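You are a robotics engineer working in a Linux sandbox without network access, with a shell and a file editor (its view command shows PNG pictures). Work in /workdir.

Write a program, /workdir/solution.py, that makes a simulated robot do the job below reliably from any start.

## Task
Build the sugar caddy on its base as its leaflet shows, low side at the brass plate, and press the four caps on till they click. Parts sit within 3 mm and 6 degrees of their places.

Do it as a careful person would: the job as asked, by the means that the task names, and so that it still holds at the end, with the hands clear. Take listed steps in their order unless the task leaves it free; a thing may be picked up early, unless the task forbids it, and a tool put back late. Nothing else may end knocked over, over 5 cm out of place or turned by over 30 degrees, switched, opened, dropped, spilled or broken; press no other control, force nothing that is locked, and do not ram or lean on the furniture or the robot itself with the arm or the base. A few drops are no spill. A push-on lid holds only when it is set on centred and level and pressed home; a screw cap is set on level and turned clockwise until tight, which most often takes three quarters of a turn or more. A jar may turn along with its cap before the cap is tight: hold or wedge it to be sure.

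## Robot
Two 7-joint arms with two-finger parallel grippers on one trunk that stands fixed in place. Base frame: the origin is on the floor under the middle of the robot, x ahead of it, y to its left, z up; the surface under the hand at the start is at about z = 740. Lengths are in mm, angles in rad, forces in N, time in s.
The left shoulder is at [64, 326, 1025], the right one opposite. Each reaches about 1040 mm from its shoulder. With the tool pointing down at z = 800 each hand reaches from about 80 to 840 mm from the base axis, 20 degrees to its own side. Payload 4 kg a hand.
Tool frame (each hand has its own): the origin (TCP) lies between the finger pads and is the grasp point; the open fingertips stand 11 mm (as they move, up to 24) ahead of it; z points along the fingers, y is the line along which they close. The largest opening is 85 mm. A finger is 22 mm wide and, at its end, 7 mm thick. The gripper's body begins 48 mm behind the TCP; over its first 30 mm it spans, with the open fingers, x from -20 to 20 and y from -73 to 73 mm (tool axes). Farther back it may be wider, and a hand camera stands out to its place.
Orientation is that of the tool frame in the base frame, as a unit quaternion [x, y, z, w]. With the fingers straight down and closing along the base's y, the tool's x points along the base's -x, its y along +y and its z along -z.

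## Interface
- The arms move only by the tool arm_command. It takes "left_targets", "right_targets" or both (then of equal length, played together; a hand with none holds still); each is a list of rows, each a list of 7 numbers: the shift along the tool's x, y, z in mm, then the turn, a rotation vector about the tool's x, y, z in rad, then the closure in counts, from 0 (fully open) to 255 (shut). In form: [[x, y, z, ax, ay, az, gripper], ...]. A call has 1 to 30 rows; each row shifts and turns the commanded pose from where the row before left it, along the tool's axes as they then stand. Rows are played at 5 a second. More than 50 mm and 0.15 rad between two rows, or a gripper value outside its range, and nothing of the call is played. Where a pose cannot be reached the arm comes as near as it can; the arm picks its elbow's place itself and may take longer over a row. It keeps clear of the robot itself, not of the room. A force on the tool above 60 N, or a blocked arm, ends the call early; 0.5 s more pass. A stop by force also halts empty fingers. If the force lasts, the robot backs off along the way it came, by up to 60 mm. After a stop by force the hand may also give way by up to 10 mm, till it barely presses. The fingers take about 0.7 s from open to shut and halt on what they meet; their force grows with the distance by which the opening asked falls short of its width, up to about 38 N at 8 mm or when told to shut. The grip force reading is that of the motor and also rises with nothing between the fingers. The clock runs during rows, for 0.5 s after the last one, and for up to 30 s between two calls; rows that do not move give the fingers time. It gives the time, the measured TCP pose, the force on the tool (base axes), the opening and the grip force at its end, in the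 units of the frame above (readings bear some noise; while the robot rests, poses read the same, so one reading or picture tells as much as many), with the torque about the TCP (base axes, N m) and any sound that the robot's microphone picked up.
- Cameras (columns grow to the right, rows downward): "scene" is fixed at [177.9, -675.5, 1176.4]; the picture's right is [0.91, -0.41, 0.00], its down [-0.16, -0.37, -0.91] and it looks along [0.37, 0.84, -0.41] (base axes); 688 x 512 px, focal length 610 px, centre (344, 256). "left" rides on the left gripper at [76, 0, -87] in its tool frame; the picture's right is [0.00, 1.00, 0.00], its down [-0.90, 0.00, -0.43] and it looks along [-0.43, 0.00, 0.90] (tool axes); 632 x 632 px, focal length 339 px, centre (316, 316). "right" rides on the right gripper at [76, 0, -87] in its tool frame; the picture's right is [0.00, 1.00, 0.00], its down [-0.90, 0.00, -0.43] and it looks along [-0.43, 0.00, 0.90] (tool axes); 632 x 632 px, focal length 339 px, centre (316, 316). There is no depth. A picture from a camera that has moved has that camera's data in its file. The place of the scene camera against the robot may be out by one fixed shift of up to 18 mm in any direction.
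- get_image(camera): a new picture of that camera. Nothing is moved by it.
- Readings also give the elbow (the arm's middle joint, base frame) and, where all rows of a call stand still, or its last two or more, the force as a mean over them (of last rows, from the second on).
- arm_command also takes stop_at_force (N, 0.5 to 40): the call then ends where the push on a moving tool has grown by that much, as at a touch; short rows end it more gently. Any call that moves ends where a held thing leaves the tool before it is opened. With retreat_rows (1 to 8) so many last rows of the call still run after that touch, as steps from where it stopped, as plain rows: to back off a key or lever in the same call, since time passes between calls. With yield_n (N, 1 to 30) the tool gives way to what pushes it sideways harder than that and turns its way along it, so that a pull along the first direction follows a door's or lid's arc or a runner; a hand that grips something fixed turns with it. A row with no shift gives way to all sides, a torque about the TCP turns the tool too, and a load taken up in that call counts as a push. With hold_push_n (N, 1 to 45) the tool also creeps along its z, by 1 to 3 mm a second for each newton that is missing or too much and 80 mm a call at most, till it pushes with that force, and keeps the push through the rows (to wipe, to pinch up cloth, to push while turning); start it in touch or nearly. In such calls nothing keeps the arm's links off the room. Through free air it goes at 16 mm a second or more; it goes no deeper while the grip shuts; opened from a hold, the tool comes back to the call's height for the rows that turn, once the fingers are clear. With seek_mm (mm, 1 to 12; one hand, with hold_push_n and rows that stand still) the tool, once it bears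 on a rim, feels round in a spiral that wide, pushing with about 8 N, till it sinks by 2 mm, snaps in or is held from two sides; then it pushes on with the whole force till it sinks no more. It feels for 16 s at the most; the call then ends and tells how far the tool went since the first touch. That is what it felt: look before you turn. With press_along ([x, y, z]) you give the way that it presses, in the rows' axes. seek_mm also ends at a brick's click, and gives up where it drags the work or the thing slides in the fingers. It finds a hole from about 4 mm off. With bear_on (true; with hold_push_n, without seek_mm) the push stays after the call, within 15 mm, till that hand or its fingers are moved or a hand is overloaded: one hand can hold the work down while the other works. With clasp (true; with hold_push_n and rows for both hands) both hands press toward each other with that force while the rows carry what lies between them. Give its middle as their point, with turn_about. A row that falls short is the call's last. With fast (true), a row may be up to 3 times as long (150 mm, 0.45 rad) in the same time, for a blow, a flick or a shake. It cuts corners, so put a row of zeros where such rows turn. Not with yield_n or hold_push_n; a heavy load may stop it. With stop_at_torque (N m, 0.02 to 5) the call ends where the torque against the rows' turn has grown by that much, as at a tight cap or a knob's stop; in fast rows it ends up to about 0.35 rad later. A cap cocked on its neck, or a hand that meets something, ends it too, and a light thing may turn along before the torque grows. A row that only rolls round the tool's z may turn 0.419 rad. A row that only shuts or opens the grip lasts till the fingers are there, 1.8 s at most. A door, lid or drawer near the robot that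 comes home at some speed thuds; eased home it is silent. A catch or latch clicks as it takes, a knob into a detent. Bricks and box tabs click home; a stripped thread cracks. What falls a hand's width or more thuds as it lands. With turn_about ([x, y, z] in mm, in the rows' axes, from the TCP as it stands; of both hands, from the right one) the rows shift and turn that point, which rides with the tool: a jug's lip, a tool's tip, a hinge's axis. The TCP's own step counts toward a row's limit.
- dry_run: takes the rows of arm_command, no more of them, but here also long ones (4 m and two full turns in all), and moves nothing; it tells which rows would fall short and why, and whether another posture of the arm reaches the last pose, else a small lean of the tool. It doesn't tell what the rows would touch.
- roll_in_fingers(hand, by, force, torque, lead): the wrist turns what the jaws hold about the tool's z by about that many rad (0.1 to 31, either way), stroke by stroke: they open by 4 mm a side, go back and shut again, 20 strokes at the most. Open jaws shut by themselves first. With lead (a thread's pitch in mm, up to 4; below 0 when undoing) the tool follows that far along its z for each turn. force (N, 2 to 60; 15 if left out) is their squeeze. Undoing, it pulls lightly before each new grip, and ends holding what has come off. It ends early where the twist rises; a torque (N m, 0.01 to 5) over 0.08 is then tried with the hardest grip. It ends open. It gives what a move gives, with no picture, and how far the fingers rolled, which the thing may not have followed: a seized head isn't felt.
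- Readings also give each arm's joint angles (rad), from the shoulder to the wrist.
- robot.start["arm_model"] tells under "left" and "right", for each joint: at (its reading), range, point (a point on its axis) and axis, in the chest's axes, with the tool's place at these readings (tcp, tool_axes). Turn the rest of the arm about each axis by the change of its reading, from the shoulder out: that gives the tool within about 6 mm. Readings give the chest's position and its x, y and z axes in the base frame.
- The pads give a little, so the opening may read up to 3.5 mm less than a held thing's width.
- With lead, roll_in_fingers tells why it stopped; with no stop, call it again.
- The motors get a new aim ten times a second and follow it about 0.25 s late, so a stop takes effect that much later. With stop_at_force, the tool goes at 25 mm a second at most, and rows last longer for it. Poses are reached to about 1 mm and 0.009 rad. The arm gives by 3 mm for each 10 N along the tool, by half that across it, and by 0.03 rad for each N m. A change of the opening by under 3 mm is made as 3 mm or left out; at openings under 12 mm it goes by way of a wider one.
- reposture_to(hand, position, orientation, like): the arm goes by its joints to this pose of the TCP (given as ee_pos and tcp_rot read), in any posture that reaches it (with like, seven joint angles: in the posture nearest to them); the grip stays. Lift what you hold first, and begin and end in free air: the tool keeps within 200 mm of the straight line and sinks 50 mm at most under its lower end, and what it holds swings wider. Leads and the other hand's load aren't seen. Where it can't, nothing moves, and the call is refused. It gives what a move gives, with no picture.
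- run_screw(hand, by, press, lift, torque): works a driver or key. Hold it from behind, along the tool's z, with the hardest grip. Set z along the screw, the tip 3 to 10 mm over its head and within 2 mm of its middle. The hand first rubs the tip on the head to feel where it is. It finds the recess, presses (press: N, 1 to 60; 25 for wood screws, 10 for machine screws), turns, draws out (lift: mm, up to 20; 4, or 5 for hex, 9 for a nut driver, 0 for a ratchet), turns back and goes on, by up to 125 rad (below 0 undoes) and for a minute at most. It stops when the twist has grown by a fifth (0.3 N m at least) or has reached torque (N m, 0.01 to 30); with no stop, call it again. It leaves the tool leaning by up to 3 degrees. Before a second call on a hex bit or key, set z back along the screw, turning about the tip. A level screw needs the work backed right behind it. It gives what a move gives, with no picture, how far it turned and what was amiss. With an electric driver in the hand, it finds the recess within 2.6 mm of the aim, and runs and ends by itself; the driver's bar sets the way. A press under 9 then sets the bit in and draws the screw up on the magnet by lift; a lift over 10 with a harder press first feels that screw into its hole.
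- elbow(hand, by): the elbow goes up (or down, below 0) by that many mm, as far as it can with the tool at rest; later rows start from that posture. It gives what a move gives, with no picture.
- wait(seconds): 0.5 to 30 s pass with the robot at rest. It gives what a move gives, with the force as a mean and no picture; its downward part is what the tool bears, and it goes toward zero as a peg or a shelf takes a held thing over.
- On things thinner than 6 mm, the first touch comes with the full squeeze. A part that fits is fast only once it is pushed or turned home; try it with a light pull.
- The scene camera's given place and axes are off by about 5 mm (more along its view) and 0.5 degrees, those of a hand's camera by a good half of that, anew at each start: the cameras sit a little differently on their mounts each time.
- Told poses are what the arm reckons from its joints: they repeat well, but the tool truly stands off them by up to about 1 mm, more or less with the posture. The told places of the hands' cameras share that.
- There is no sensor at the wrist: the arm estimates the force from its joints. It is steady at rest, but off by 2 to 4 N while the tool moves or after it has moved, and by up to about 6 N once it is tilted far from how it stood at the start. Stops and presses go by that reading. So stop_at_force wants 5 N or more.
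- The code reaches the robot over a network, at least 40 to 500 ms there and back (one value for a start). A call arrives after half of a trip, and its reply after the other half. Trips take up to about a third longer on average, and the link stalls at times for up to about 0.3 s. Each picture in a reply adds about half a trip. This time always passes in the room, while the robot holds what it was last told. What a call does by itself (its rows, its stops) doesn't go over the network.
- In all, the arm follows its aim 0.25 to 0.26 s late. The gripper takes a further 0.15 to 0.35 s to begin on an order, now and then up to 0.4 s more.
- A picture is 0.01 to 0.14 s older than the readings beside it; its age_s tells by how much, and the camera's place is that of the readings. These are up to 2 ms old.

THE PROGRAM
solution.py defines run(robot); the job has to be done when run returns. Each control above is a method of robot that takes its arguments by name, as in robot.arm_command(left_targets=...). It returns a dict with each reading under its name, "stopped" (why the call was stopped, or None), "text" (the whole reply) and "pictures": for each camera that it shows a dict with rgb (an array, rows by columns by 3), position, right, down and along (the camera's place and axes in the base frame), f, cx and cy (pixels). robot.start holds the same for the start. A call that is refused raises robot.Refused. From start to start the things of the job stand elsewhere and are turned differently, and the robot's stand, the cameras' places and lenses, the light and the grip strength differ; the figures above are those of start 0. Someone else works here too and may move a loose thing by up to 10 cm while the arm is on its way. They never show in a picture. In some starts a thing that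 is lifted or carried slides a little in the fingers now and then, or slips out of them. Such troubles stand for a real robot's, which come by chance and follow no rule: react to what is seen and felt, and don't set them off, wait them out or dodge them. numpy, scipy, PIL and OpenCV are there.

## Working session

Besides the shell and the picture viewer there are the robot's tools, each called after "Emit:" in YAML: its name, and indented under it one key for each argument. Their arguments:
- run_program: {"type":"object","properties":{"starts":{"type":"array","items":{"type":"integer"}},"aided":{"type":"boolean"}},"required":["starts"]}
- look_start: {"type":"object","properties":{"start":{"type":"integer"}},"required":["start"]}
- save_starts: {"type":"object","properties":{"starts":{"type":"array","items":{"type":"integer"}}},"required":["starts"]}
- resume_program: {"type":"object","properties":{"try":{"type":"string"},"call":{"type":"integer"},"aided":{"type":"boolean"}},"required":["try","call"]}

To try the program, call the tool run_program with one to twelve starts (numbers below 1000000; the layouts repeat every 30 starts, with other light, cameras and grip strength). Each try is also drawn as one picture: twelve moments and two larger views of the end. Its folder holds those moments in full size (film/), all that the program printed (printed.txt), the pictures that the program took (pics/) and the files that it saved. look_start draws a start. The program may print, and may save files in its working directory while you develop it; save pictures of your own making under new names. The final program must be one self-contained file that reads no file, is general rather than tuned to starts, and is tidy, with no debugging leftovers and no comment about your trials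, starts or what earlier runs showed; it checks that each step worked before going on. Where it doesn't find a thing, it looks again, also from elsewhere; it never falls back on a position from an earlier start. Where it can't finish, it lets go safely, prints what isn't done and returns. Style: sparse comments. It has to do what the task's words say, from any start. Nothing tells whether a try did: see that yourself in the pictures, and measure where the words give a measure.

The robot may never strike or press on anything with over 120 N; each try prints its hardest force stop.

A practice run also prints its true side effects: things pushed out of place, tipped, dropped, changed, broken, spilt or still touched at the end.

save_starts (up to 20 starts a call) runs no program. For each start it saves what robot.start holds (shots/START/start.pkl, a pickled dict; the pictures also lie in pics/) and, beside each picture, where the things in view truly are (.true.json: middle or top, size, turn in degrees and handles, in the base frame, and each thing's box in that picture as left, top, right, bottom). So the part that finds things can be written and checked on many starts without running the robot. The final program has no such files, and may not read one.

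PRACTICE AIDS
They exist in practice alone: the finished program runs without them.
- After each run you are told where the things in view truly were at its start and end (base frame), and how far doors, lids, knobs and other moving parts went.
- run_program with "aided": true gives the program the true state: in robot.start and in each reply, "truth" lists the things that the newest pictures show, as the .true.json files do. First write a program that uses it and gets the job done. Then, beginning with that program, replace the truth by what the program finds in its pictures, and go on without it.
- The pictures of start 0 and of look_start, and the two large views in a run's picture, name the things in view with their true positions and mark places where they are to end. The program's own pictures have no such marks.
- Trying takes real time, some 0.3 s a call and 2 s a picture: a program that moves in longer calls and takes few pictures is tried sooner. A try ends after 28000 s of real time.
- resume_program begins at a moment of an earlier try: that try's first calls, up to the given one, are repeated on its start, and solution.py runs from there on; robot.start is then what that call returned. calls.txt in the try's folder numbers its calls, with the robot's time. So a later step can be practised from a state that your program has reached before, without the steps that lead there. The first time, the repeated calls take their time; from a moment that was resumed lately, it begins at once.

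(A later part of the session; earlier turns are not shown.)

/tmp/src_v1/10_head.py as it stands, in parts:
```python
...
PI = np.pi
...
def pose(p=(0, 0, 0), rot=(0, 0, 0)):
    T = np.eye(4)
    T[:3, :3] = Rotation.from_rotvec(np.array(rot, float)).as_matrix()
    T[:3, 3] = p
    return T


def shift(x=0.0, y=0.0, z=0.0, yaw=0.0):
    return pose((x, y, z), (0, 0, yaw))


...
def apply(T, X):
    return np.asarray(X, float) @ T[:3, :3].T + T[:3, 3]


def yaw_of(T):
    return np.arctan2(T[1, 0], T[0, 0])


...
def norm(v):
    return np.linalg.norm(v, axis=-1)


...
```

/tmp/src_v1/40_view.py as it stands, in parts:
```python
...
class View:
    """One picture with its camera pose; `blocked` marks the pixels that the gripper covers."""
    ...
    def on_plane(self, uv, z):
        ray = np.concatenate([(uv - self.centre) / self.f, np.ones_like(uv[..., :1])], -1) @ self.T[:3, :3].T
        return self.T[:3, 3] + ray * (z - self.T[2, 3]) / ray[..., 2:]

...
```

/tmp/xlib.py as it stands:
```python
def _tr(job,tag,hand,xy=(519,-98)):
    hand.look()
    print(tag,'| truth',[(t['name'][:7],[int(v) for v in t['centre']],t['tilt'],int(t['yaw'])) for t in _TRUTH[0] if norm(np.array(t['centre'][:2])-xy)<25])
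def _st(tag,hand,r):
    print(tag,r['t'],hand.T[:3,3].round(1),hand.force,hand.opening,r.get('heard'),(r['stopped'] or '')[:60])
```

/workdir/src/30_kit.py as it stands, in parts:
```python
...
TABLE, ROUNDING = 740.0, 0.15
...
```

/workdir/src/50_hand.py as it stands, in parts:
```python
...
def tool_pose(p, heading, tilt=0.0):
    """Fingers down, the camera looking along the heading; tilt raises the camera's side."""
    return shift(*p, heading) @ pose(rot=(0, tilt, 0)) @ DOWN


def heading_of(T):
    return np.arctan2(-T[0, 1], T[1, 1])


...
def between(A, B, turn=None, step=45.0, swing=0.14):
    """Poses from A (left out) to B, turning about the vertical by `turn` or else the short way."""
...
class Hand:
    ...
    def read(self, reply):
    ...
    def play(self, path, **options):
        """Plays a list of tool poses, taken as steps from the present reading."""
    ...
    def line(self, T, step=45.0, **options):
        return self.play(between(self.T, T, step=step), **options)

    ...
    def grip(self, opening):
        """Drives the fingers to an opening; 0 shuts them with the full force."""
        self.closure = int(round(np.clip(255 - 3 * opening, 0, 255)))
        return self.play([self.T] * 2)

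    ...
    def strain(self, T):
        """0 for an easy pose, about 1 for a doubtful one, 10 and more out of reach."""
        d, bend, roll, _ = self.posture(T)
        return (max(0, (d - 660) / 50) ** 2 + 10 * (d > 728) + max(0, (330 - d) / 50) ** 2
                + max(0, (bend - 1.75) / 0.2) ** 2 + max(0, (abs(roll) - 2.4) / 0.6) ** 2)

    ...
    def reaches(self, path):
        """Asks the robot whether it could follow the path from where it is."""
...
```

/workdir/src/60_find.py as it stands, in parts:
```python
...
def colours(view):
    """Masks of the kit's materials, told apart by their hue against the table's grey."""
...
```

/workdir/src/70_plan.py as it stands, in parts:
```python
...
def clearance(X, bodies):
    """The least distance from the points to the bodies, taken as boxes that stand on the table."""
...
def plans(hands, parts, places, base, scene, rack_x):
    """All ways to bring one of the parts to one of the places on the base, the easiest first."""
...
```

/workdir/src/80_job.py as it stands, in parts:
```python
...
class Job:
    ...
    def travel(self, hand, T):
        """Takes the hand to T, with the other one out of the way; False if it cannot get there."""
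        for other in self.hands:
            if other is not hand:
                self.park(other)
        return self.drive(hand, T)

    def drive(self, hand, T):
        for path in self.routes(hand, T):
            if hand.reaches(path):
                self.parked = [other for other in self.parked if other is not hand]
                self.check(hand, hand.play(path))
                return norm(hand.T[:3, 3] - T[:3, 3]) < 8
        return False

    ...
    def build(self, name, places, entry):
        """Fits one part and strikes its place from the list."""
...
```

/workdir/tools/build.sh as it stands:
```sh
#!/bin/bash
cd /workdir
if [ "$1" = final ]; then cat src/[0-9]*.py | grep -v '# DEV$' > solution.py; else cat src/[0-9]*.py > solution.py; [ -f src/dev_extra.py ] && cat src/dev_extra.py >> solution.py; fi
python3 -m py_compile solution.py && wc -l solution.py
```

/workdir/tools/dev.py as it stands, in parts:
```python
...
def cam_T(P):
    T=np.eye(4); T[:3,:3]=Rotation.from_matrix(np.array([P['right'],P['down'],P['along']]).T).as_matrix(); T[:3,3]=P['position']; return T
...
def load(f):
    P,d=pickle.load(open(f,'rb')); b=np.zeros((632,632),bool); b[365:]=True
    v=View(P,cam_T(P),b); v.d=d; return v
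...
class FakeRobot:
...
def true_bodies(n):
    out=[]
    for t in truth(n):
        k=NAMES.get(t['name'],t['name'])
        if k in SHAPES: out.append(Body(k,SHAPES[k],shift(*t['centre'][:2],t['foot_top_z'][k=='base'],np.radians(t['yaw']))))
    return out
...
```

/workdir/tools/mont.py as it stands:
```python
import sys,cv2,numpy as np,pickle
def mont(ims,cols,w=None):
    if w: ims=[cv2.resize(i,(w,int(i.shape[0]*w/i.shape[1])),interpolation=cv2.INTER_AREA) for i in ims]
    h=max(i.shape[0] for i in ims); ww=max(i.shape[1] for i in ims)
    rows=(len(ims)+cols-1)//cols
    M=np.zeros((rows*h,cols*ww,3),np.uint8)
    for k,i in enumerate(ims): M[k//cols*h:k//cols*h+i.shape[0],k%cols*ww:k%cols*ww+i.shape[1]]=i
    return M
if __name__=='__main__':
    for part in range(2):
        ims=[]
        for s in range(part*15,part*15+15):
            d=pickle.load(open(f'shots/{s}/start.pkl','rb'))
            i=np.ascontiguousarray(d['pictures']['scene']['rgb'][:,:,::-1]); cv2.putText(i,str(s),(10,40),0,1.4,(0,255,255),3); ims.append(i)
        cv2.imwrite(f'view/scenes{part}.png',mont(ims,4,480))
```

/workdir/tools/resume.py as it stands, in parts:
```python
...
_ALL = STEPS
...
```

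Emit:
resume_program:
  try: "015_start5"
  call: 586
  aided: true

```text
start 5: the program ran to its end; ended at 985 s after 67 calls; force stops 0; side effects: none; picture: runs/018_start5/film.png
truly, at the start (base frame, mm): caddy base middle [453.0, 27.0, 750.0], turned 84.0 degrees; short post middle [254.0, 305.0, 776.0], turned 4.0 degrees; short post middle [268.0, -86.0, 776.0], turned 79.0 degrees; tall post middle [301.0, 453.0, 792.0], turned -101.0 degrees; tall post middle [239.0, 68.0, 792.0], turned -121.0 degrees; low front board middle [405.0, 412.0, 775.0], turned 0.0 degrees; tall back board middle [405.0, 316.0, 791.0], turned 0.0 degrees; long divider middle [405.0, 364.0, 777.0], turned 0.0 degrees; long divider middle [405.0, 268.0, 777.0], turned 0.0 degrees; sloped end board middle [460.0, -168.0, 790.0], turned 0.0 degrees; sloped end board middle [460.0, -264.0, 790.0], turned 0.0 degrees; sloped divider middle [460.0, -216.0, 791.0], turned 0.0 degrees; sloped divider middle [460.0, -312.0, 791.0], turned 0.0 degrees; brass post cap middle [234.0, -169.0, 747.0], turned -118.0 degrees; brass post cap middle [241.0, -252.0, 747.0], turned 168.0 degrees; brass post cap middle [320.0, -161.0, 747.0], turned -132.0 degrees
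truly, at the end (base frame, mm): caddy base middle [453.0, 27.0, 750.0], turned 84.0 degrees; short post middle [542.0, 137.0, 784.0], turned 174.0 degrees; short post middle [519.0, -98.0, 784.0], turned 84.0 degrees; tall post middle [363.0, -84.0, 800.0], turned -6.0 degrees; tall post middle [386.0, 152.0, 800.0], turned -96.0 degrees; low front board middle [531.0, 20.0, 783.0], turned 84.0 degrees; tall back board middle [374.0, 34.0, 799.0], turned -96.0 degrees; long divider middle [478.0, 24.0, 785.0], turned 84.0 degrees; long divider middle [426.0, 29.0, 785.0], turned -96.0 degrees; sloped end board middle [464.0, 144.0, 798.0], turned 174.0 degrees; sloped end board middle [441.0, -91.0, 798.0], turned 175.0 degrees; sloped divider middle [448.0, -12.0, 799.0], turned 175.0 degrees; sloped divider middle [455.0, 66.0, 799.0], turned 174.0 degrees; brass post cap middle [234.0, -169.0, 747.0], turned -118.0 degrees; brass post cap middle [241.0, -252.0, 747.0], turned 168.0 degrees; brass post cap middle [519.0, -98.0, 851.0], turned -138.0 degrees
ne 
p 958.0 [520.1 -98.6 851.4] [-3.5 -2.  22.3] 0.0 None 
p 959.0 [520.3 -98.1 851.3] [-4.5 -2.4 25.8] 0.0 None 
p 959.9 [520.4 -98.1 851.2] [-5.6 -2.3 30.9] 0.0 None 
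p 960.9 [520.7 -98.  851.1] [-6.2 -3.7 36.1] 0.0 snap 
clicked | truth [('short p', [520, -98, 784], 1, 84), ('brass p', [521, -97, 820], 1, -138)]
wait 965.1 [520.3 -98.2 850.6] [-6.4 -3.6 35.8] 0.0 None 
waited | truth [('short p', [520, -98, 784], 1, 84), ('brass p', [521, -97, 820], 1, -138)]
up 966.5 [520.6 -98.3 850.8] [-5.3 -2.5 29.3] 0.0 None 
    | truth [('short p', [520, -98, 784], 1, 84), ('brass p', [521, -97, 820], 1, -138)]
up 968.0 [520.1 -98.8 851. ] [-3.4 -1.3 20.7] 0.0 None 
    | truth [('short p', [520, -98, 784], 1, 84), ('brass p', [521, -97, 820], 1, -138)]
up 969.4 [519.9 -98.7 851.1] [-1.8 -0.6 12. ] 0.0 None 
    | truth [('short p', [520, -98, 784], 1, 84), ('brass p', [520, -97, 820], 1, -138)]
up 970.7 [519.2 -99.  852.9] [-0.8 -1.2  5.2] 0.0 None 
    | truth [('short p', [519, -98, 784], 0, 84), ('brass p', [520, -98, 822], 0, -138)]
up 972.1 [519.5 -99.4 859.1] [-2.  -2.1  7.8] 0.0 None 
    | truth [('short p', [520, -98, 784], 1, 84), ('brass p', [521, -98, 828], 1, -138)]
up 973.5 [518.6 -99.5 864.2] [-3.4 -3.   7.3] 0.0 None 
    | truth [('short p', [520, -98, 784], 1, 84), ('brass p', [520, -98, 833], 1, -138)]
up 974.9 [519.  -99.3 869.2] [-1.6 -2.1  5.7] 0.0 None 
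    | truth [('short p', [520, -98, 784], 1, 84), ('brass p', [521, -98, 838], 1, -138)]
up 976.2 [518.9 -99.3 874.1] [-1.4 -0.8  6.2] 0.0 None 
    | truth [('short p', [520, -98, 784], 1, 84), ('brass p', [521, -98, 843], 1, -138)]
up 977.6 [519.4 -99.3 879.3] [-0.4 -2.3  6.6] 0.0 None 
    | truth [('short p', [520, -98, 784], 1, 84), ('brass p', [521, -98, 848], 1, -138)]
up 978.9 [518.9 -99.2 882.2] [-0.9 -2.5  5.7] 0.0 None 
    | truth [('short p', [520, -98, 784], 1, 84), ('brass p', [521, -98, 851], 1, -138)]
up 980.4 [518.8 -99.8 885.7] [-0.1 -2.2  1.5] 0.0 None 
    | truth [('short p', [519, -98, 784], 0, 84), ('brass p', [519, -98, 851], 0, -138)]
up 981.7 [519.  -99.7 890.4] [ 0.  -3.4  1.6] 0.0 None 
    | truth [('short p', [519, -98, 784], 0, 84), ('brass p', [519, -98, 851], 0, -138)]
up 983.0 [ 518.7 -100.   896.2] [-1.9 -2.1 -0.4] 0.0 None 
    | truth [('short p', [519, -98, 784], 0, 84), ('brass p', [519, -98, 851], 0, -138)]
up 984.4 [518.8 -98.7 900.7] [-0.2 -1.8 -1.1] 0.0 None 
    | truth [('short p', [519, -98, 784], 0, 84), ('brass p', [519, -98, 851], 0, -138)]
```

```bash
cd /workdir; head -8 runs/018_start5/printed.txt; cat /tmp/xlib.py - > /tmp/x4.py <<'E'
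def _hook(job):
    caps=[b for b in job.loose if b.name=='cap']; P=_ALL[-1][1]
    cap=min(caps,key=lambda b:norm(b.T[:2,3]-(320,-162)))
    job.choose=lambda name,places: job.plans([cap],places,job.base.T)[0]
    job.build('cap',[[p for p in P if p[0,3]<0 and p[1,3]<0][0]],8)
    hand=job.hands[1]; c=apply(cap.T,(0,0,7+32)); h=heading_of(hand.T)
    hand.grip(44); job.travel(hand,tool_pose(c+(0,0,40),h)); hand.line(tool_pose(c+(0,0,5),h),step=6); hand.grip(0); T=hand.T.copy()
    for ax,sg in ((0,1),(0,-1),(1,1)):
        for i in range(4):
            r=np.zeros(3); r[ax]=0.05*sg
            rep=hand.play([pose(c,T[:3,:3]@r)@shift(*-c)@hand.T]); _st('tilt%d%+d '%(ax,sg)+str(rep['right_wrist_torque']),hand,rep)
        _tr(job,'tilted',hand)
        r=np.zeros(3); r[ax]=-0.05*sg; M=pose(c,T[:3,:3]@r)@shift(*-c); path=[M@hand.T]
        for i in range(3): path.append(M@path[-1])
        hand.play(path)
    hand.line(shift(z=5)@hand.T); _tr(job,'lifted',hand)
    raise SystemExit
E
python3 tools/resume.py 015_start5 151 /tmp/x4.py
```

```text
set | truth [('short p', [519, -99, 784], 0, 84), ('brass p', [519, -99, 820], 0, -138)]
touch 954.2 [518.7 -99.4 852. ] [1.2 0.3 2.9] 0.0 None stopped in row 5 (right hand): the force on the tool changed
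p 955.2 [519.7 -99.1 851.7] [-0.6  0.2  7.2] 0.0 None 
p 956.1 [519.6 -99.2 851.5] [-1.1 -0.6 12.8] 0.0 None 
p 957.1 [519.8 -98.8 851.4] [-2.  -1.2 17.3] 0.0 None 
p 958.0 [520.1 -98.6 851.4] [-3.5 -2.  22.3] 0.0 None 
p 959.0 [520.3 -98.1 851.3] [-4.5 -2.4 25.8] 0.0 None 
p 959.9 [520.4 -98.1 851.2] [-5.6 -2.3 30.9] 0.0 None 
1433 solution.py
```

Emit:
resume_program:
  try: "015_start5"
  call: 586
  aided: true

```text
start 5: the program ran to its end; ended at 1000 s after 68 calls; force stops 0; side effects: caddy cap2 is still touched; picture: runs/019_start5/film.png
truly, at the start (base frame, mm): caddy base middle [453.0, 27.0, 750.0], turned 84.0 degrees; short post middle [254.0, 305.0, 776.0], turned 4.0 degrees; short post middle [268.0, -86.0, 776.0], turned 79.0 degrees; tall post middle [301.0, 453.0, 792.0], turned -101.0 degrees; tall post middle [239.0, 68.0, 792.0], turned -121.0 degrees; low front board middle [405.0, 412.0, 775.0], turned 0.0 degrees; tall back board middle [405.0, 316.0, 791.0], turned 0.0 degrees; long divider middle [405.0, 364.0, 777.0], turned 0.0 degrees; long divider middle [405.0, 268.0, 777.0], turned 0.0 degrees; sloped end board middle [460.0, -168.0, 790.0], turned 0.0 degrees; sloped end board middle [460.0, -264.0, 790.0], turned 0.0 degrees; sloped divider middle [460.0, -216.0, 791.0], turned 0.0 degrees; sloped divider middle [460.0, -312.0, 791.0], turned 0.0 degrees; brass post cap middle [234.0, -169.0, 747.0], turned -118.0 degrees; brass post cap middle [241.0, -252.0, 747.0], turned 168.0 degrees; brass post cap middle [320.0, -161.0, 747.0], turned -132.0 degrees
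truly, at the end (base frame, mm): caddy base middle [453.0, 27.0, 750.0], turned 84.0 degrees; short post middle [542.0, 137.0, 784.0], turned 174.0 degrees; short post middle [519.0, -98.0, 789.0], turned 84.0 degrees; tall post middle [362.0, -83.0, 800.0], turned -6.0 degrees; tall post middle [386.0, 152.0, 800.0], turned -96.0 degrees; low front board middle [530.0, 20.0, 785.0], turned 84.0 degrees; tall back board middle [374.0, 34.0, 799.0], turned -96.0 degrees; long divider middle [477.0, 24.0, 787.0], turned 84.0 degrees; long divider middle [426.0, 29.0, 786.0], turned -96.0 degrees; sloped end board middle [464.0, 144.0, 798.0], turned 174.0 degrees; sloped end board middle [440.0, -91.0, 800.0], turned 175.0 degrees; sloped divider middle [447.0, -12.0, 801.0], turned 175.0 degrees; sloped divider middle [455.0, 66.0, 800.0], turned 175.0 degrees; brass post cap middle [234.0, -169.0, 747.0], turned -118.0 degrees; brass post cap middle [241.0, -252.0, 747.0], turned 168.0 degrees; brass post cap middle [519.0, -98.0, 857.0], turned -141.0 degrees
tilt0+1 [-0.36, 0.15, 0.09] 980.2 [ 518.4 -101.8  857.1] [ 0.6 -2.8  3.4] 29.2 None 
tilt0+1 [-0.59, 0.1, 0.15] 981.2 [ 517.8 -102.8  856.7] [ 0.1 -4.2  1.7] 29.2 None 
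tilt0+1 [-0.26, 0.1, 0.19] 982.2 [ 517.9 -104.   856.1] [-0.5 -7.4  2.5] 29.6 None 
tilt0+1 [-0.43, -0.26, 0.19] 983.2 [ 517.9 -103.4  855.4] [-1.6 -6.   0.9] 29.6 None 
tilted | truth [('short p', [519, -99, 784], 2, 84), ('brass p', [518, -101, 852], 2, -140)]
tilt0-1 [0.65, -0.1, 0.01] 986.1 [518.2 -97.1 857.4] [0.  1.1 0.1] 28.8 None 
tilt0-1 [0.66, -0.03, 0.04] 987.2 [518.3 -96.2 857.9] [1.3 4.  0.6] 29.2 None 
tilt0-1 [0.7, 0.07, -0.03] 988.1 [518.2 -95.6 858.2] [1.4 3.7 1.1] 29.2 None 
tilt0-1 [0.66, -0.05, 0.06] 989.0 [518.6 -95.4 857.8] [-0.3  3.1  1.4] 29.6 None 
tilted | truth [('short p', [519, -98, 785], 2, 84), ('brass p', [519, -96, 852], 2, -141)]
tilt1+1 [0.01, -0.15, 0.05] 992.7 [517.8 -98.8 857.1] [-2.7  0.5  2.7] 28.8 None 
tilt1+1 [-0.04, -0.04, 0.12] 993.6 [517.9 -98.5 857.2] [-2.2  0.1  1.5] 28.8 None 
tilt1+1 [0.31, 0.2, 0.11] 994.7 [517.4 -98.4 856.7] [-0.4 -1.4  2.5] 28.8 None 
tilt1+1 [0.33, 0.3, 0.12] 996.3 [517.3 -98.7 856.9] [-0.3 -2.3  1.4] 28.8 None 
tilted | truth [('short p', [519, -99, 785], 0, 84), ('brass p', [519, -98, 852], 0, -141)]
lifted | truth [('short p', [519, -98, 789], 0, 84), ('brass p', [519, -98, 857], 0, -141)]
```

```bash
cd /workdir; cat /tmp/xlib.py - > /tmp/x5.py <<'E'
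def _hook(job):
    caps=[b for b in job.loose if b.name=='cap']; P=_ALL[-1][1]
    cap=min(caps,key=lambda b:norm(b.T[:2,3]-(320,-162)))
    job.choose=lambda name,places: job.plans([cap],places,job.base.T)[0]
    job.build('cap',[[p for p in P if p[0,3]<0 and p[1,3]<0][0]],8)
    B,A=job.hands; c=apply(cap.T,(0,0,32)); yaw=yaw_of(job.base.T)
    A.grip(44); print(job.travel(A,tool_pose(c+(0,0,50),yaw+PI))); A.line(tool_pose(c+(0,0,12),yaw+PI),step=6); A.grip(0)
    TB=tool_pose(apply(job.base.T,(-118+65,-78,46)),yaw,-0.45)@shift(x=-11,z=-24)
    B.grip(0); print(B.strain(TB),job.drive(B,shift(0,60,60)@TB)); _st('B',B,B.line(shift(z=8)@TB,step=8)); print(TB[:3,3])
    _st('B touch',B,B.line(shift(z=-4)@TB,step=2.5,stop_at_force=6))
    for i in range(12):
        _st('B',B,B.line(shift(z=-4)@B.T))
        if B.force[2]>38: break
    _tr(job,'held',A)
    for i in range(14):
        r=A.line(shift(z=2.5)@A.T); _st('pull '+str(r['left_force']),A,r)
        if i%3==2: _tr(job,'   ',A)
        if r['stopped']: break
    _tr(job,'pulled',A)
    raise SystemExit
E
python3 tools/resume.py 015_start5 151 /tmp/x5.py
```

```text
1433 solution.py
```

Emit:
resume_program:
  try: "015_start5"
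  call: 586
  aided: true

```text
start 5: the program ran to its end; ended at 1039 s after 101 calls; force stops 0; side effects: caddy cap2 is still touched; caddy long0 is still touched; picture: runs/020_start5/film.png
truly, at the start (base frame, mm): caddy base middle [453.0, 27.0, 750.0], turned 84.0 degrees; short post middle [254.0, 305.0, 776.0], turned 4.0 degrees; short post middle [268.0, -86.0, 776.0], turned 79.0 degrees; tall post middle [301.0, 453.0, 792.0], turned -101.0 degrees; tall post middle [239.0, 68.0, 792.0], turned -121.0 degrees; low front board middle [405.0, 412.0, 775.0], turned 0.0 degrees; tall back board middle [405.0, 316.0, 791.0], turned 0.0 degrees; long divider middle [405.0, 364.0, 777.0], turned 0.0 degrees; long divider middle [405.0, 268.0, 777.0], turned 0.0 degrees; sloped end board middle [460.0, -168.0, 790.0], turned 0.0 degrees; sloped end board middle [460.0, -264.0, 790.0], turned 0.0 degrees; sloped divider middle [460.0, -216.0, 791.0], turned 0.0 degrees; sloped divider middle [460.0, -312.0, 791.0], turned 0.0 degrees; brass post cap middle [234.0, -169.0, 747.0], turned -118.0 degrees; brass post cap middle [241.0, -252.0, 747.0], turned 168.0 degrees; brass post cap middle [320.0, -161.0, 747.0], turned -132.0 degrees
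truly, at the end (base frame, mm): caddy base middle [453.0, 27.0, 750.0], turned 84.0 degrees; short post middle [542.0, 137.0, 784.0], turned 175.0 degrees; short post middle [520.0, -102.0, 819.0], turned 84.0 degrees; tall post middle [358.0, -84.0, 801.0], turned -6.0 degrees; tall post middle [382.0, 152.0, 801.0], turned -96.0 degrees; low front board middle [531.0, 19.0, 803.0], turned 85.0 degrees; tall back board middle [371.0, 35.0, 800.0], turned -96.0 degrees; long divider middle [476.0, 24.0, 803.0], turned 84.0 degrees; long divider middle [425.0, 29.0, 795.0], turned -96.0 degrees; sloped end board middle [461.0, 145.0, 804.0], turned 175.0 degrees; sloped end board middle [437.0, -93.0, 819.0], turned 174.0 degrees; sloped divider middle [445.0, -11.0, 815.0], turned 176.0 degrees; sloped divider middle [454.0, 66.0, 810.0], turned 175.0 degrees; brass post cap middle [234.0, -169.0, 747.0], turned -118.0 degrees; brass post cap middle [241.0, -252.0, 747.0], turned 168.0 degrees; brass post cap middle [520.0, -106.0, 886.0], turned -141.0 degrees
e 
[524.1593004  -35.24513275 833.38091509]
B touch 1011.5 [482.5 102.7 896.3] [ 1.2  0.3 -0.2] 0.0 None stopped in row 3 (left hand): the force on the tool changed 
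B 1012.5 [482.2 103.  893.8] [ 0.3 -0.5  3.9] 0.0 None 
B 1013.4 [482.8 103.  891.2] [2.4 1.3 5.6] 0.0 None 
B 1014.4 [483.1 103.  888.3] [2.2 2.2 9. ] 0.0 None 
B 1015.3 [481.3 103.  880.3] [0.4 0.1 0. ] 0.0 None 
B 1016.3 [481.6 103.1 876.1] [ 1.2 -0.2 -0.4] 0.0 None 
B 1017.2 [481.6 102.7 872.3] [1.3 0.4 1.4] 0.0 None 
B 1018.2 [481.6 102.8 868.3] [ 0.6 -0.3  0. ] 0.0 None 
B 1019.2 [481.8 102.5 864.1] [ 1.2 -1.4  0.9] 0.0 None 
B 1020.2 [481.8 102.7 860.2] [ 1.1 -2.5  0.6] 0.0 None 
B 1021.1 [481.7 102.7 856. ] [-0.4 -0.1  1.2] 0.0 None 
B 1022.1 [482.  102.2 852.5] [ 0.7 -0.6  0.3] 0.0 None 
B 1023.1 [481.8 102.5 848.3] [-0.3 -0.1  1.1] 0.0 None 
held | truth [('short p', [519, -101, 785], 4, 84), ('brass p', [519, -105, 852], 4, -140)]
pull [-0.2, 0.1, 1.0] 1024.4 [ 520.  -112.2  859.1] [ 1.5  0.  -1. ] 28.8 None 
pull [-0.3, 0.0, 1.1] 1025.4 [ 520.1 -112.1  861.9] [ 1.9  0.1 -1.3] 28.8 None 
pull [-0.2, 0.0, 0.9] 1026.3 [ 520.  -112.1  864.9] [ 1.7 -0.7 -2.4] 28.8 None 
    | truth [('short p', [519, -101, 792], 4, 84), ('brass p', [519, -105, 859], 4, -140)]
pull [-0.1, 0.0, 1.2] 1027.6 [ 519.2 -105.9  867.8] [ 0.8 -1.3 -1.8] 28.8 None 
pull [-0.3, -0.1, 1.0] 1028.5 [ 519.7 -105.9  870.6] [ 1.4 -0.9 -2.1] 28.8 None 
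pull [-0.1, 0.0, 1.0] 1029.5 [ 520.  -105.9  872.9] [ 0.8 -0.9 -1.6] 28.8 None 
    | truth [('short p', [520, -101, 799], 4, 84), ('brass p', [520, -106, 866], 4, -141)]
pull [-0.3, 0.2, 1.0] 1030.8 [ 519.7 -106.   874.7] [ 0.6 -0.8 -2.5] 28.8 None 
pull [-0.2, 0.1, 0.9] 1031.7 [ 519.5 -106.   877.3] [ 0.2 -2.6 -1.8] 28.8 None 
pull [-0.1, 0.0, 1.1] 1032.7 [ 519.8 -106.2  879.2] [-0.2 -2.5 -1.2] 28.8 None 
    | truth [('short p', [520, -102, 806], 3, 84), ('brass p', [520, -106, 874], 4, -141)]
pull [-0.2, -0.1, 0.9] 1034.0 [ 519.7 -106.3  882.2] [ 1.9 -2.9 -2.4] 28.8 None 
pull [-0.3, -0.2, 1.1] 1035.0 [ 519.9 -106.6  885.3] [ 2.  -1.9 -2.7] 28.8 None 
pull [-0.3, 0.1, 1.0] 1036.0 [ 519.6 -106.3  887.3] [ 2.5 -3.3 -2.8] 28.8 None 
    | truth [('short p', [520, -102, 814], 4, 84), ('brass p', [519, -106, 881], 4, -141)]
pull [-0.3, 0.0, 1.0] 1037.3 [ 520.  -106.1  889.5] [ 1.1 -3.4 -2.2] 28.8 None 
pull [-0.3, -0.1, 1.1] 1038.3 [ 519.5 -106.   892.2] [ 3.1 -2.7 -3.3] 28.8 None 
pulled | truth [('short p', [520, -102, 819], 3, 84), ('brass p', [520, -106, 886], 4, -141)]
```

```bash
cd /workdir; cat runs/020_start5/printed.txt; grep -E 'dry|EVENT' runs/020_start5/log.txt | cut -c1-250
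```

```text
True
0.20358225706027785 False
B 1008.3 [481.  104.2 895.9] [-1.2 10.   6.1] 0.0 None 
[524.1593004  -35.24513275 833.38091509]
B touch 1011.5 [482.5 102.7 896.3] [ 1.2  0.3 -0.2] 0.0 None stopped in row 3 (left hand): the force on the tool changed 
B 1012.5 [482.2 103.  893.8] [ 0.3 -0.5  3.9] 0.0 None 
B 1013.4 [482.8 103.  891.2] [2.4 1.3 5.6] 0.0 None 
B 1014.4 [483.1 103.  888.3] [2.2 2.2 9. ] 0.0 None 
B 1015.3 [481.3 103.  880.3] [0.4 0.1 0. ] 0.0 None 
B 1016.3 [481.6 103.1 876.1] [ 1.2 -0.2 -0.4] 0.0 None 
B 1017.2 [481.6 102.7 872.3] [1.3 0.4 1.4] 0.0 None 
B 1018.2 [481.6 102.8 868.3] [ 0.6 -0.3  0. ] 0.0 None 
B 1019.2 [481.8 102.5 864.1] [ 1.2 -1.4  0.9] 0.0 None 
B 1020.2 [481.8 102.7 860.2] [ 1.1 -2.5  0.6] 0.0 None 
B 1021.1 [481.7 102.7 856. ] [-0.4 -0.1  1.2] 0.0 None 
B 1022.1 [482.  102.2 852.5] [ 0.7 -0.6  0.3] 0.0 None 
B 1023.1 [481.8 102.5 848.3] [-0.3 -0.1  1.1] 0.0 None 
held | truth [('short p', [519, -101, 785], 4, 84), ('brass p', [519, -105, 852], 4, -140)]
pull [-0.2, 0.1, 1.0] 1024.4 [ 520.  -112.2  859.1] [ 1.5  0.  -1. ] 28.8 None 
pull [-0.3, 0.0, 1.1] 1025.4 [ 520.1 -112.1  861.9] [ 1.9  0.1 -1.3] 28.8 None 
pull [-0.2, 0.0, 0.9] 1026.3 [ 520.  -112.1  864.9] [ 1.7 -0.7 -2.4] 28.8 None 
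    | truth [('short p', [519, -101, 792], 4, 84), ('brass p', [519, -105, 859], 4, -140)]
pull [-0.1, 0.0, 1.2] 1027.6 [ 519.2 -105.9  867.8] [ 0.8 -1.3 -1.8] 28.8 None 
pull [-0.3, -0.1, 1.0] 1028.5 [ 519.7 -105.9  870.6] [ 1.4 -0.9 -2.1] 28.8 None 
pull [-0.1, 0.0, 1.0] 1029.5 [ 520.  -105.9  872.9] [ 0.8 -0.9 -1.6] 28.8 None 
    | truth [('short p', [520, -101, 799], 4, 84), ('brass p', [520, -106, 866], 4, -141)]
pull [-0.3, 0.2, 1.0] 1030.8 [ 519.7 -106.   874.7] [ 0.6 -0.8 -2.5] 28.8 None 
pull [-0.2, 0.1, 0.9] 1031.7 [ 519.5 -106.   877.3] [ 0.2 -2.6 -1.8] 28.8 None 
pull [-0.1, 0.0, 1.1] 1032.7 [ 519.8 -106.2  879.2] [-0.2 -2.5 -1.2] 28.8 None 
    | truth [('short p', [520, -102, 806], 3, 84), ('brass p', [520, -106, 874], 4, -141)]
pull [-0.2, -0.1, 0.9] 1034.0 [ 519.7 -106.3  882.2] [ 1.9 -2.9 -2.4] 28.8 None 
pull [-0.3, -0.2, 1.1] 1035.0 [ 519.9 -106.6  885.3] [ 2.  -1.9 -2.7] 28.8 None 
pull [-0.3, 0.1, 1.0] 1036.0 [ 519.6 -106.3  887.3] [ 2.5 -3.3 -2.8] 28.8 None 
    | truth [('short p', [520, -102, 814], 4, 84), ('brass p', [519, -106, 881], 4, -141)]
pull [-0.3, 0.0, 1.0] 1037.3 [ 520.  -106.1  889.5] [ 1.1 -3.4 -2.2] 28.8 None 
pull [-0.3, -0.1, 1.1] 1038.3 [ 519.5 -106.   892.2] [ 3.1 -2.7 -3.3] 28.8 None 
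pulled | truth [('short p', [520, -102, 819], 3, 84), ('brass p', [520, -106, 886], 4, -141)]
p10 c41 EVENT 967.40 None stopped in row 5 (right hand): the force on the tool changed by as much as was asked; the commanded pose now l 85.20 0.00
p10 c48 EVENT 974.00 snap None 85.20 0.00
p11 c60 dry left hand would fall short: row 19, 20, 21 (row 19: the arm would meet the other arm; short by 29.0 mm and 0.122 rad; no clear posture reaches the last pose fro
p11 c61 dry left hand would fall short: row 21, 22, 23, 24, 25 (row 21: the arm would meet the other arm; short by 3.0 mm and 0.017 rad; no clear posture reaches the last p
p11 c62 dry left hand would fall short: row 24, 25, 26 (row 24: the arm would meet the other arm; short by 33.0 mm and 0.0 rad; no clear posture reaches the last pose from 
p11 c63 dry left hand would fall short: row 13, 14, 15, 16, 17 (row 13: joint 7 at its end (1 is at the shoulder); short by 3.0 mm and 0.017 rad; no clear posture reaches t
p11 c64 dry left hand would fall short: row 14, 15, 16, 17, 18, 19 (row 14: joint 6, 7 at its end (1 is at the shoulder); short by 10.0 mm and 0.07 rad; no clear posture re
p11 c65 dry left hand would fall short: row 15, 16, 17, 18, 19, 20 (row 15: joint 6, 7 at its end (1 is at the shoulder); short by 24.0 mm and 0.175 rad; no clear posture r
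p11 c69 EVENT 1011.50 None stopped in row 3 (left hand): the force on the tool changed by as much as was asked (hand on the other arm); t 0.00 28.80
```

```bash
cd /workdir; grep -E 'dry' runs/020_start5/log.txt | cut -c1-300 | head -3; python3 - <<'E'
import pickle,numpy as np
s=pickle.load(open('shots/5/start.pkl','rb'))
np.set_printoptions(precision=2,suppress=True,linewidth=150)
for side in ('left','right'):
    m=s['arm_model'][side]; print(side, np.array(m['range']).T, np.array(m['point']).round(0).tolist())
E
grep -n -i "reposture" runs/*/calls.txt | head
```

```text
p11 c60 dry left hand would fall short: row 19, 20, 21 (row 19: the arm would meet the other arm; short by 29.0 mm and 0.122 rad; no clear posture reaches the last pose fro
p11 c61 dry left hand would fall short: row 21, 22, 23, 24, 25 (row 21: the arm would meet the other arm; short by 3.0 mm and 0.017 rad; no clear posture reaches the last p
p11 c62 dry left hand would fall short: row 24, 25, 26 (row 24: the arm would meet the other arm; short by 33.0 mm and 0.0 rad; no clear posture reaches the last pose from 
left [[-3.05 -2.2  -3.05  0.03 -3.05 -2.04 -3.05]
 [ 3.05  2.2   3.05  2.53  3.05  2.04  3.05]] [[60.0, 330.0, -128.0], [60.0, 335.0, 0.0], [100.0, 346.0, 206.0], [139.0, 344.0, 413.0], [321.0, 246.0, 382.0], [414.0, 199.0, 365.0], [414.0, 199.0, 198.0]]
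right [[-3.05 -2.2  -3.05  0.03 -3.05 -2.04 -3.05]
 [ 3.05  2.2   3.05  2.53  3.05  2.04  3.05]] [[60.0, -330.0, -128.0], [58.0, -335.0, 0.0], [160.0, -377.0, 179.0], [261.0, -407.0, 362.0], [418.0, -277.0, 319.0], [500.0, -213.0, 296.0], [500.0, -213.0, 128.0]]
runs/017_start5/calls.txt:589:589 917.3 s reposture_to
runs/018_start5/calls.txt:589:589 917.3 s reposture_to
runs/019_start5/calls.txt:589:589 917.3 s reposture_to
runs/020_start5/calls.txt:589:589 917.3 s reposture_to
```

View /workdir/runs/020_start5/film.png

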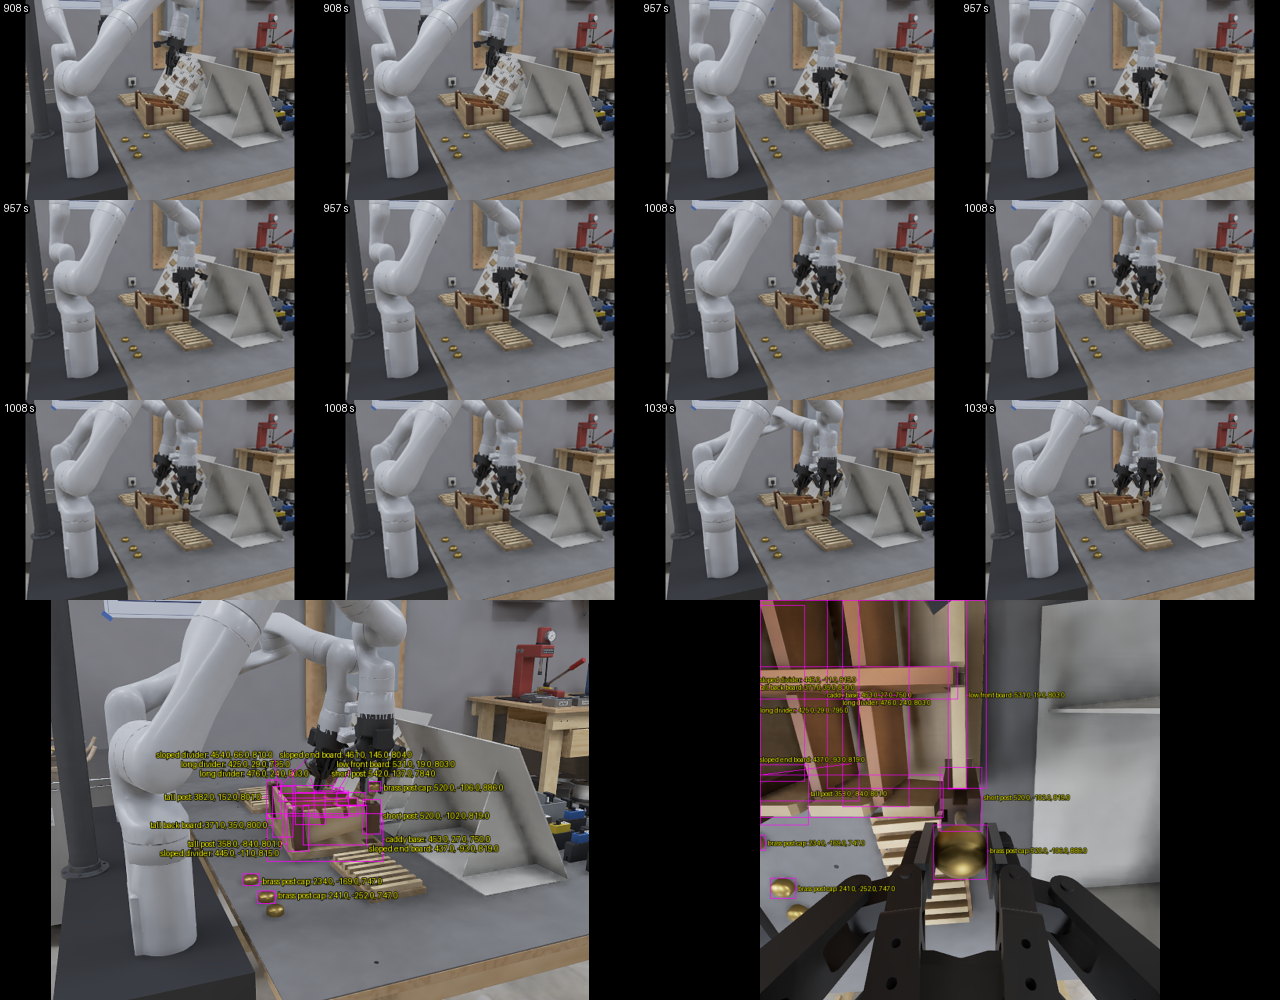

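```bash
cd /workdir; cat /tmp/xlib.py - > /tmp/x5.py <<'E'
def _hook(job):
    caps=[b for b in job.loose if b.name=='cap']; P=_ALL[-1][1]
    cap=min(caps,key=lambda b:norm(b.T[:2,3]-(320,-162)))
    job.choose=lambda name,places: job.plans([cap],places,job.base.T)[0]
    job.build('cap',[[p for p in P if p[0,3]<0 and p[1,3]<0][0]],8)
    B,A=job.hands; c=apply(cap.T,(0,0,32)); yaw=yaw_of(job.base.T)
    A.grip(44); assert job.travel(A,tool_pose(c+(0,0,50),yaw)); A.line(tool_pose(c+(0,0,12),yaw),step=6); A.grip(0)
    TB=tool_pose(apply(job.base.T,(-118+62,-78,46)),yaw+PI,-0.4)@shift(x=11,z=-24)
    B.grip(0); assert job.drive(B,shift(0,200,100)@TB); assert job.drive(B,shift(0,40,50)@TB)
    assert B.reaches(between(B.T,TB)); _st('B',B,B.line(shift(z=8)@TB,step=8)); print(TB[:3,3])
    _st('B touch',B,B.line(shift(z=-4)@TB,step=2.5,stop_at_force=6))
    for i in range(12):
        r=B.line(shift(z=-4)@B.T)
        if B.force[2]>38: break
    _st('B',B,r); assert B.force[2]>30
    _tr(job,'held',A)
    for i in range(12):
        r=A.line(shift(z=2.5)@A.T); _st('pull '+str(r['left_force']),A,r)
        if i%3==2: _tr(job,'   ',A)
        if r['stopped']: break
    raise SystemExit
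E
python3 tools/resume.py 015_start5 151 /tmp/x5.py
```

```text
1433 solution.py
```

Emit:
resume_program:
  try: "015_start5"
  call: 586
  aided: true

```text
start 5: the program ran to its end; ended at 1010 s after 77 calls; force stops 0; side effects: caddy cap2 is still touched; caddy cross0 is still touched; picture: runs/021_start5/film.png
truly, at the start (base frame, mm): caddy base middle [453.0, 27.0, 750.0], turned 84.0 degrees; short post middle [254.0, 305.0, 776.0], turned 4.0 degrees; short post middle [268.0, -86.0, 776.0], turned 79.0 degrees; tall post middle [301.0, 453.0, 792.0], turned -101.0 degrees; tall post middle [239.0, 68.0, 792.0], turned -121.0 degrees; low front board middle [405.0, 412.0, 775.0], turned 0.0 degrees; tall back board middle [405.0, 316.0, 791.0], turned 0.0 degrees; long divider middle [405.0, 364.0, 777.0], turned 0.0 degrees; long divider middle [405.0, 268.0, 777.0], turned 0.0 degrees; sloped end board middle [460.0, -168.0, 790.0], turned 0.0 degrees; sloped end board middle [460.0, -264.0, 790.0], turned 0.0 degrees; sloped divider middle [460.0, -216.0, 791.0], turned 0.0 degrees; sloped divider middle [460.0, -312.0, 791.0], turned 0.0 degrees; brass post cap middle [234.0, -169.0, 747.0], turned -118.0 degrees; brass post cap middle [241.0, -252.0, 747.0], turned 168.0 degrees; brass post cap middle [320.0, -161.0, 747.0], turned -132.0 degrees
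truly, at the end (base frame, mm): caddy base middle [453.0, 26.0, 750.0], turned 84.0 degrees; short post middle [543.0, 136.0, 784.0], turned 174.0 degrees; short post middle [520.0, -99.0, 784.0], turned 85.0 degrees; tall post middle [363.0, -84.0, 800.0], turned -6.0 degrees; tall post middle [386.0, 152.0, 800.0], turned -96.0 degrees; low front board middle [532.0, 18.0, 783.0], turned 84.0 degrees; tall back board middle [374.0, 35.0, 799.0], turned -96.0 degrees; long divider middle [479.0, 24.0, 785.0], turned 85.0 degrees; long divider middle [427.0, 29.0, 785.0], turned -95.0 degrees; sloped end board middle [464.0, 144.0, 798.0], turned 174.0 degrees; sloped end board middle [442.0, -91.0, 798.0], turned 175.0 degrees; sloped divider middle [450.0, -13.0, 802.0], turned 174.0 degrees; sloped divider middle [456.0, 65.0, 799.0], turned 174.0 degrees; brass post cap middle [234.0, -169.0, 747.0], turned -118.0 degrees; brass post cap middle [241.0, -252.0, 747.0], turned 168.0 degrees; brass post cap middle [517.0, -97.0, 874.0], turned -140.0 degrees
B 987.7 [526.  -18.  833.3] [0.2 1.4 3.2] 0.0 None 
[525.86413269 -18.07286734 824.78260962]
B touch 989.3 [526.9 -18.2 833.6] [-0.6  1.7  1.3] 0.0 None stopped in row 4 (left hand): the force on the tool changed 
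B 996.0 [528.3 -18.7 832.6] [-6.2  7.5 41.3] 0.0 None 
held | truth [('short p', [519, -98, 784], 1, 84), ('brass p', [518, -98, 851], 1, -138)]
pull [-6.3, 7.5, 41.7] 997.3 [518.3 -98.7 857.5] [ 5.  -0.7 -2.4] 29.2 None 
pull [-6.5, 7.7, 41.6] 998.3 [518.1 -98.7 857.7] [ 6.1 -0.1 -6.3] 29.2 None 
pull [-6.0, 7.9, 42.2] 999.2 [518.1 -98.7 858. ] [  7.1   0.7 -11.8] 28.8 None 
    | truth [('short p', [519, -99, 785], 1, 84), ('brass p', [518, -98, 852], 1, -138)]
pull [-4.6, 7.3, 41.0] 1000.6 [517.6 -98.8 857.9] [  6.5   0.6 -15.1] 28.8 None 
pull [-4.7, 7.2, 40.7] 1001.5 [517.2 -98.9 858.1] [  7.4   1.1 -18.4] 28.8 None 
pull [-4.7, 6.5, 40.2] 1002.5 [516.6 -98.9 859.3] [  8.2   0.9 -21.3] 28.8 None 
    | truth [('short p', [518, -99, 785], 1, 83), ('brass p', [517, -98, 852], 1, -139)]
pull [-3.8, 6.5, 40.2] 1003.9 [516.3 -98.9 862.2] [  8.8   0.3 -21.6] 29.2 None 
pull [0.1, 5.0, 38.9] 1005.1 [516.6 -98.4 878.1] [ 0.   0.  -0.6] 29.2 pop 
pull [0.2, 4.7, 38.5] 1006.1 [517.8 -98.3 879.9] [0.6 0.  0.4] 29.2 None 
    | truth [('short p', [520, -99, 784], 1, 85), ('brass p', [518, -97, 867], 2, -140)]
pull [0.3, 4.8, 38.3] 1007.5 [517.6 -98.6 882.8] [-0.9 -1.5 -0.1] 29.2 None 
pull [0.2, 4.5, 38.2] 1008.6 [516.7 -98.2 884.9] [-1.1 -1.3 -0.2] 29.2 None 
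pull [0.4, 4.7, 38.3] 1009.7 [516.7 -98.4 887.3] [-1.3 -1.9  0.4] 29.2 None 
    | truth [('short p', [520, -99, 784], 1, 85), ('brass p', [517, -97, 874], 2, -140)]
```

```bash
cd /workdir; head -7 runs/021_start5/printed.txt; grep -E 'dry|EVENT' runs/021_start5/log.txt | cut -c1-250
```

```text
B 987.7 [526.  -18.  833.3] [0.2 1.4 3.2] 0.0 None 
[525.86413269 -18.07286734 824.78260962]
B touch 989.3 [526.9 -18.2 833.6] [-0.6  1.7  1.3] 0.0 None stopped in row 4 (left hand): the force on the tool changed 
B 996.0 [528.3 -18.7 832.6] [-6.2  7.5 41.3] 0.0 None 
held | truth [('short p', [519, -98, 784], 1, 84), ('brass p', [518, -98, 851], 1, -138)]
pull [-6.3, 7.5, 41.7] 997.3 [518.3 -98.7 857.5] [ 5.  -0.7 -2.4] 29.2 None 
pull [-6.5, 7.7, 41.6] 998.3 [518.1 -98.7 857.7] [ 6.1 -0.1 -6.3] 29.2 None 
p4 c28 EVENT 953.70 None stopped in row 5 (right hand): the force on the tool changed by as much as was asked; the commanded pose now l 85.20 0.00
p4 c35 EVENT 960.30 snap None 85.20 0.00
p5 c53 EVENT 989.30 None stopped in row 4 (left hand): the force on the tool changed by as much as was asked; the commanded pose now li 0.00 29.20
p8 c71 EVENT 1005.10 pop None 0.00 29.20
```

```bash
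cd /workdir; grep -hE '=====|pressed' runs/016_start5/log.txt runs/017_start5/log.txt | cut -c1-150
cat > /tmp/t13.py <<'E'
exec(open('/workdir/tools/dev.py').read())
out={}
for n in range(30):
    s=FakeRobot(n).start; V=[]
    for c,P in s['pictures'].items():
        if c=='scene': V.append(View(P,cam_T(P)))
    T=json.load(open(f'/workdir/shots/{n}/pics/000_scene.true.json'))['things']
    caps=np.array([t['centre'][:2] for t in T if 'cap' in t['name']])
    B=true_bodies(n); base=[b for b in B if b.name=='base'][0]
    v=V[0]; m=colours(v)['brass']; k,lab,st,cen=cv2.connectedComponentsWithStats(cv2.morphologyEx(m.astype(np.uint8),cv2.MORPH_CLOSE,np.ones((5,5))))
    P=np.array([v.on_plane(cen[i],TABLE+7)[:2] for i in range(1,k) if 40<st[i,4]<1500 and 0.9<st[i,2]/st[i,3]<2.2])
    P=P[(P[:,0]>150)&(P[:,0]<750)&(abs(P[:,1])<600)]
    D=norm(P[:,None]-caps[None]); hit=D.min(0)<35
    off=np.median((caps-P[D.argmin(0)])[hit],0) if hit.any() else 0
    rest=P[D.min(1)>35]+off
    rest=[p for p in rest if clearance(np.array([[*p,TABLE]]),[b for b in B if b.name!='cap'])>15]
    rx=[b.T[:2,3] for b in B if b.name=='end board']
    print(n,base.T[:2,3].astype(int),np.mean(rx,0) if rx else None,caps.astype(int).tolist(),np.array(rest).astype(int).tolist())
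E
python3 /tmp/t13.py
```

```text
p-1 c0 ===== cap left 0.24 [234.30 -170.23 740.00] [-118.00 -78.00 52.00] -0.00
p9 c44 pressed True [-2.80 2.70 25.60] [1.30 -0.77 -0.69]
p10 c49 ===== cap left 0.08 [319.94 -162.02 740.00] [-118.00 78.00 84.00] -0.00
p18 c88 pressed True [-2.60 5.00 34.50] [1.90 -2.23 -0.37]
p-1 c0 ===== cap right 0.10 [319.94 -162.02 740.00] [-118.00 -78.00 52.00] -0.00
p7 c41 pressed True [-4.80 -4.90 36.10] [2.05 1.13 0.90]
0 [500 128] [ 560. -116.] [[391, -121], [364, -247], [410, -62]] [[443, -238]]
1 [454 172] [ 460. -116.] [[302, 89], [319, -232], [269, 22]] [[357, -16]]
2 [430 100] [ 460. -166.] [[276, -196], [242, -319], [342, -142]] [[256, -397], [358, -288]]
3 [604  86] [ 610. -216.] [[413, -160], [452, -266], [553, -125]] [[514, -361]]
4 [487  98] [ 510. -216.] [[286, -82], [288, -254], [456, -94]] [[325, -183]]
5 [453  27] [ 460. -216.] [[234, -169], [241, -252], [320, -161]] []
6 [505 -12] [ 510. -316.] [[291, -187], [272, -253], [364, -250]] [[402, -376]]
7 [573  77] [ 610. -166.] [[483, -132], [375, -200], [420, -131]] [[491, -220], [400, -232], [445, -160]]
8 [493  74] [ 510. -166.] [[328, -330], [360, -186], [319, -125]] []
9 [484  98] [ 510. -216.] [[350, -177], [386, -102], [294, -244]] [[365, -344]]
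10 [620  21] [ 610. -266.] [[406, -39], [453, -250], [385, -152]] [[428, -312]]
11 [429 118] [ 460. -166.] [[215, -170], [291, -320], [283, -111]] [[321, -211]]
12 [532 129] [ 560. -166.] [[322, -144], [426, -316], [453, -61]] [[429, -224]]
13 [445  31] [ 460. -266.] [[264, -76], [267, -206], [336, -247]] [[332, -388]]
14 [469  -5] [ 510. -316.] [[301, -226], [266, -469], [464, -216]] [[421, -485], [261, -481]]
15 [440   6] [ 460. -266.] [[330, -222], [266, -178], [343, -172]] [[273, -361]]
16 [431 -80] [ 460. -316.] [[247, -249], [255, -450], [322, -269]] [[256, -491], [251, -365], [241, -286]]
17 [480   0] [ 510. -266.] [[394, -277], [306, -220], [400, -208]] [[338, -430], [299, -255]]
18 [471 -36] [ 510. -316.] [[344, -357], [295, -239], [379, -296]] [[353, -427]]
19 [501 -17] [ 510. -266.] [[273, -261], [346, -309], [329, -222]] []
20 [425 -19] [ 460. -266.] [[255, -268], [238, -336], [244, -167]] [[319, -262]]
21 [509  86] [ 510. -166.] [[312, -84], [382, -169], [382, -106]] [[338, -329], [419, -227]]
22 [445   6] [ 460. -266.] [[290, -214], [310, -281], [384, -421]] []
23 [587  88] [ 610. -166.] [[374, -165], [445, -253], [510, -212]] [[554, -336]]
24 [452 131] [ 460. -166.] [[250, -142], [254, -244], [316, -231]] [[354, -478], [323, -338], [258, -351]]
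25 [475  91] [ 460. -166.] [[270, -101], [227, -253], [327, -183]] []
26 [459 -13] [ 510. -316.] [[277, -174], [282, -361], [284, -283]] [[296, -425]]
27 [436 129] [ 460. -166.] [[287, -106], [299, -183], [223, -123]] [[357, -361], [234, -162]]
28 [572   7] [ 610. -266.] [[488, -372], [421, -281], [482, -288]] []
29 [421  34] [ 460. -266.] [[241, -320], [326, -439], [271, -217], [295, -348]] [[227, -279], [257, -183]]
```

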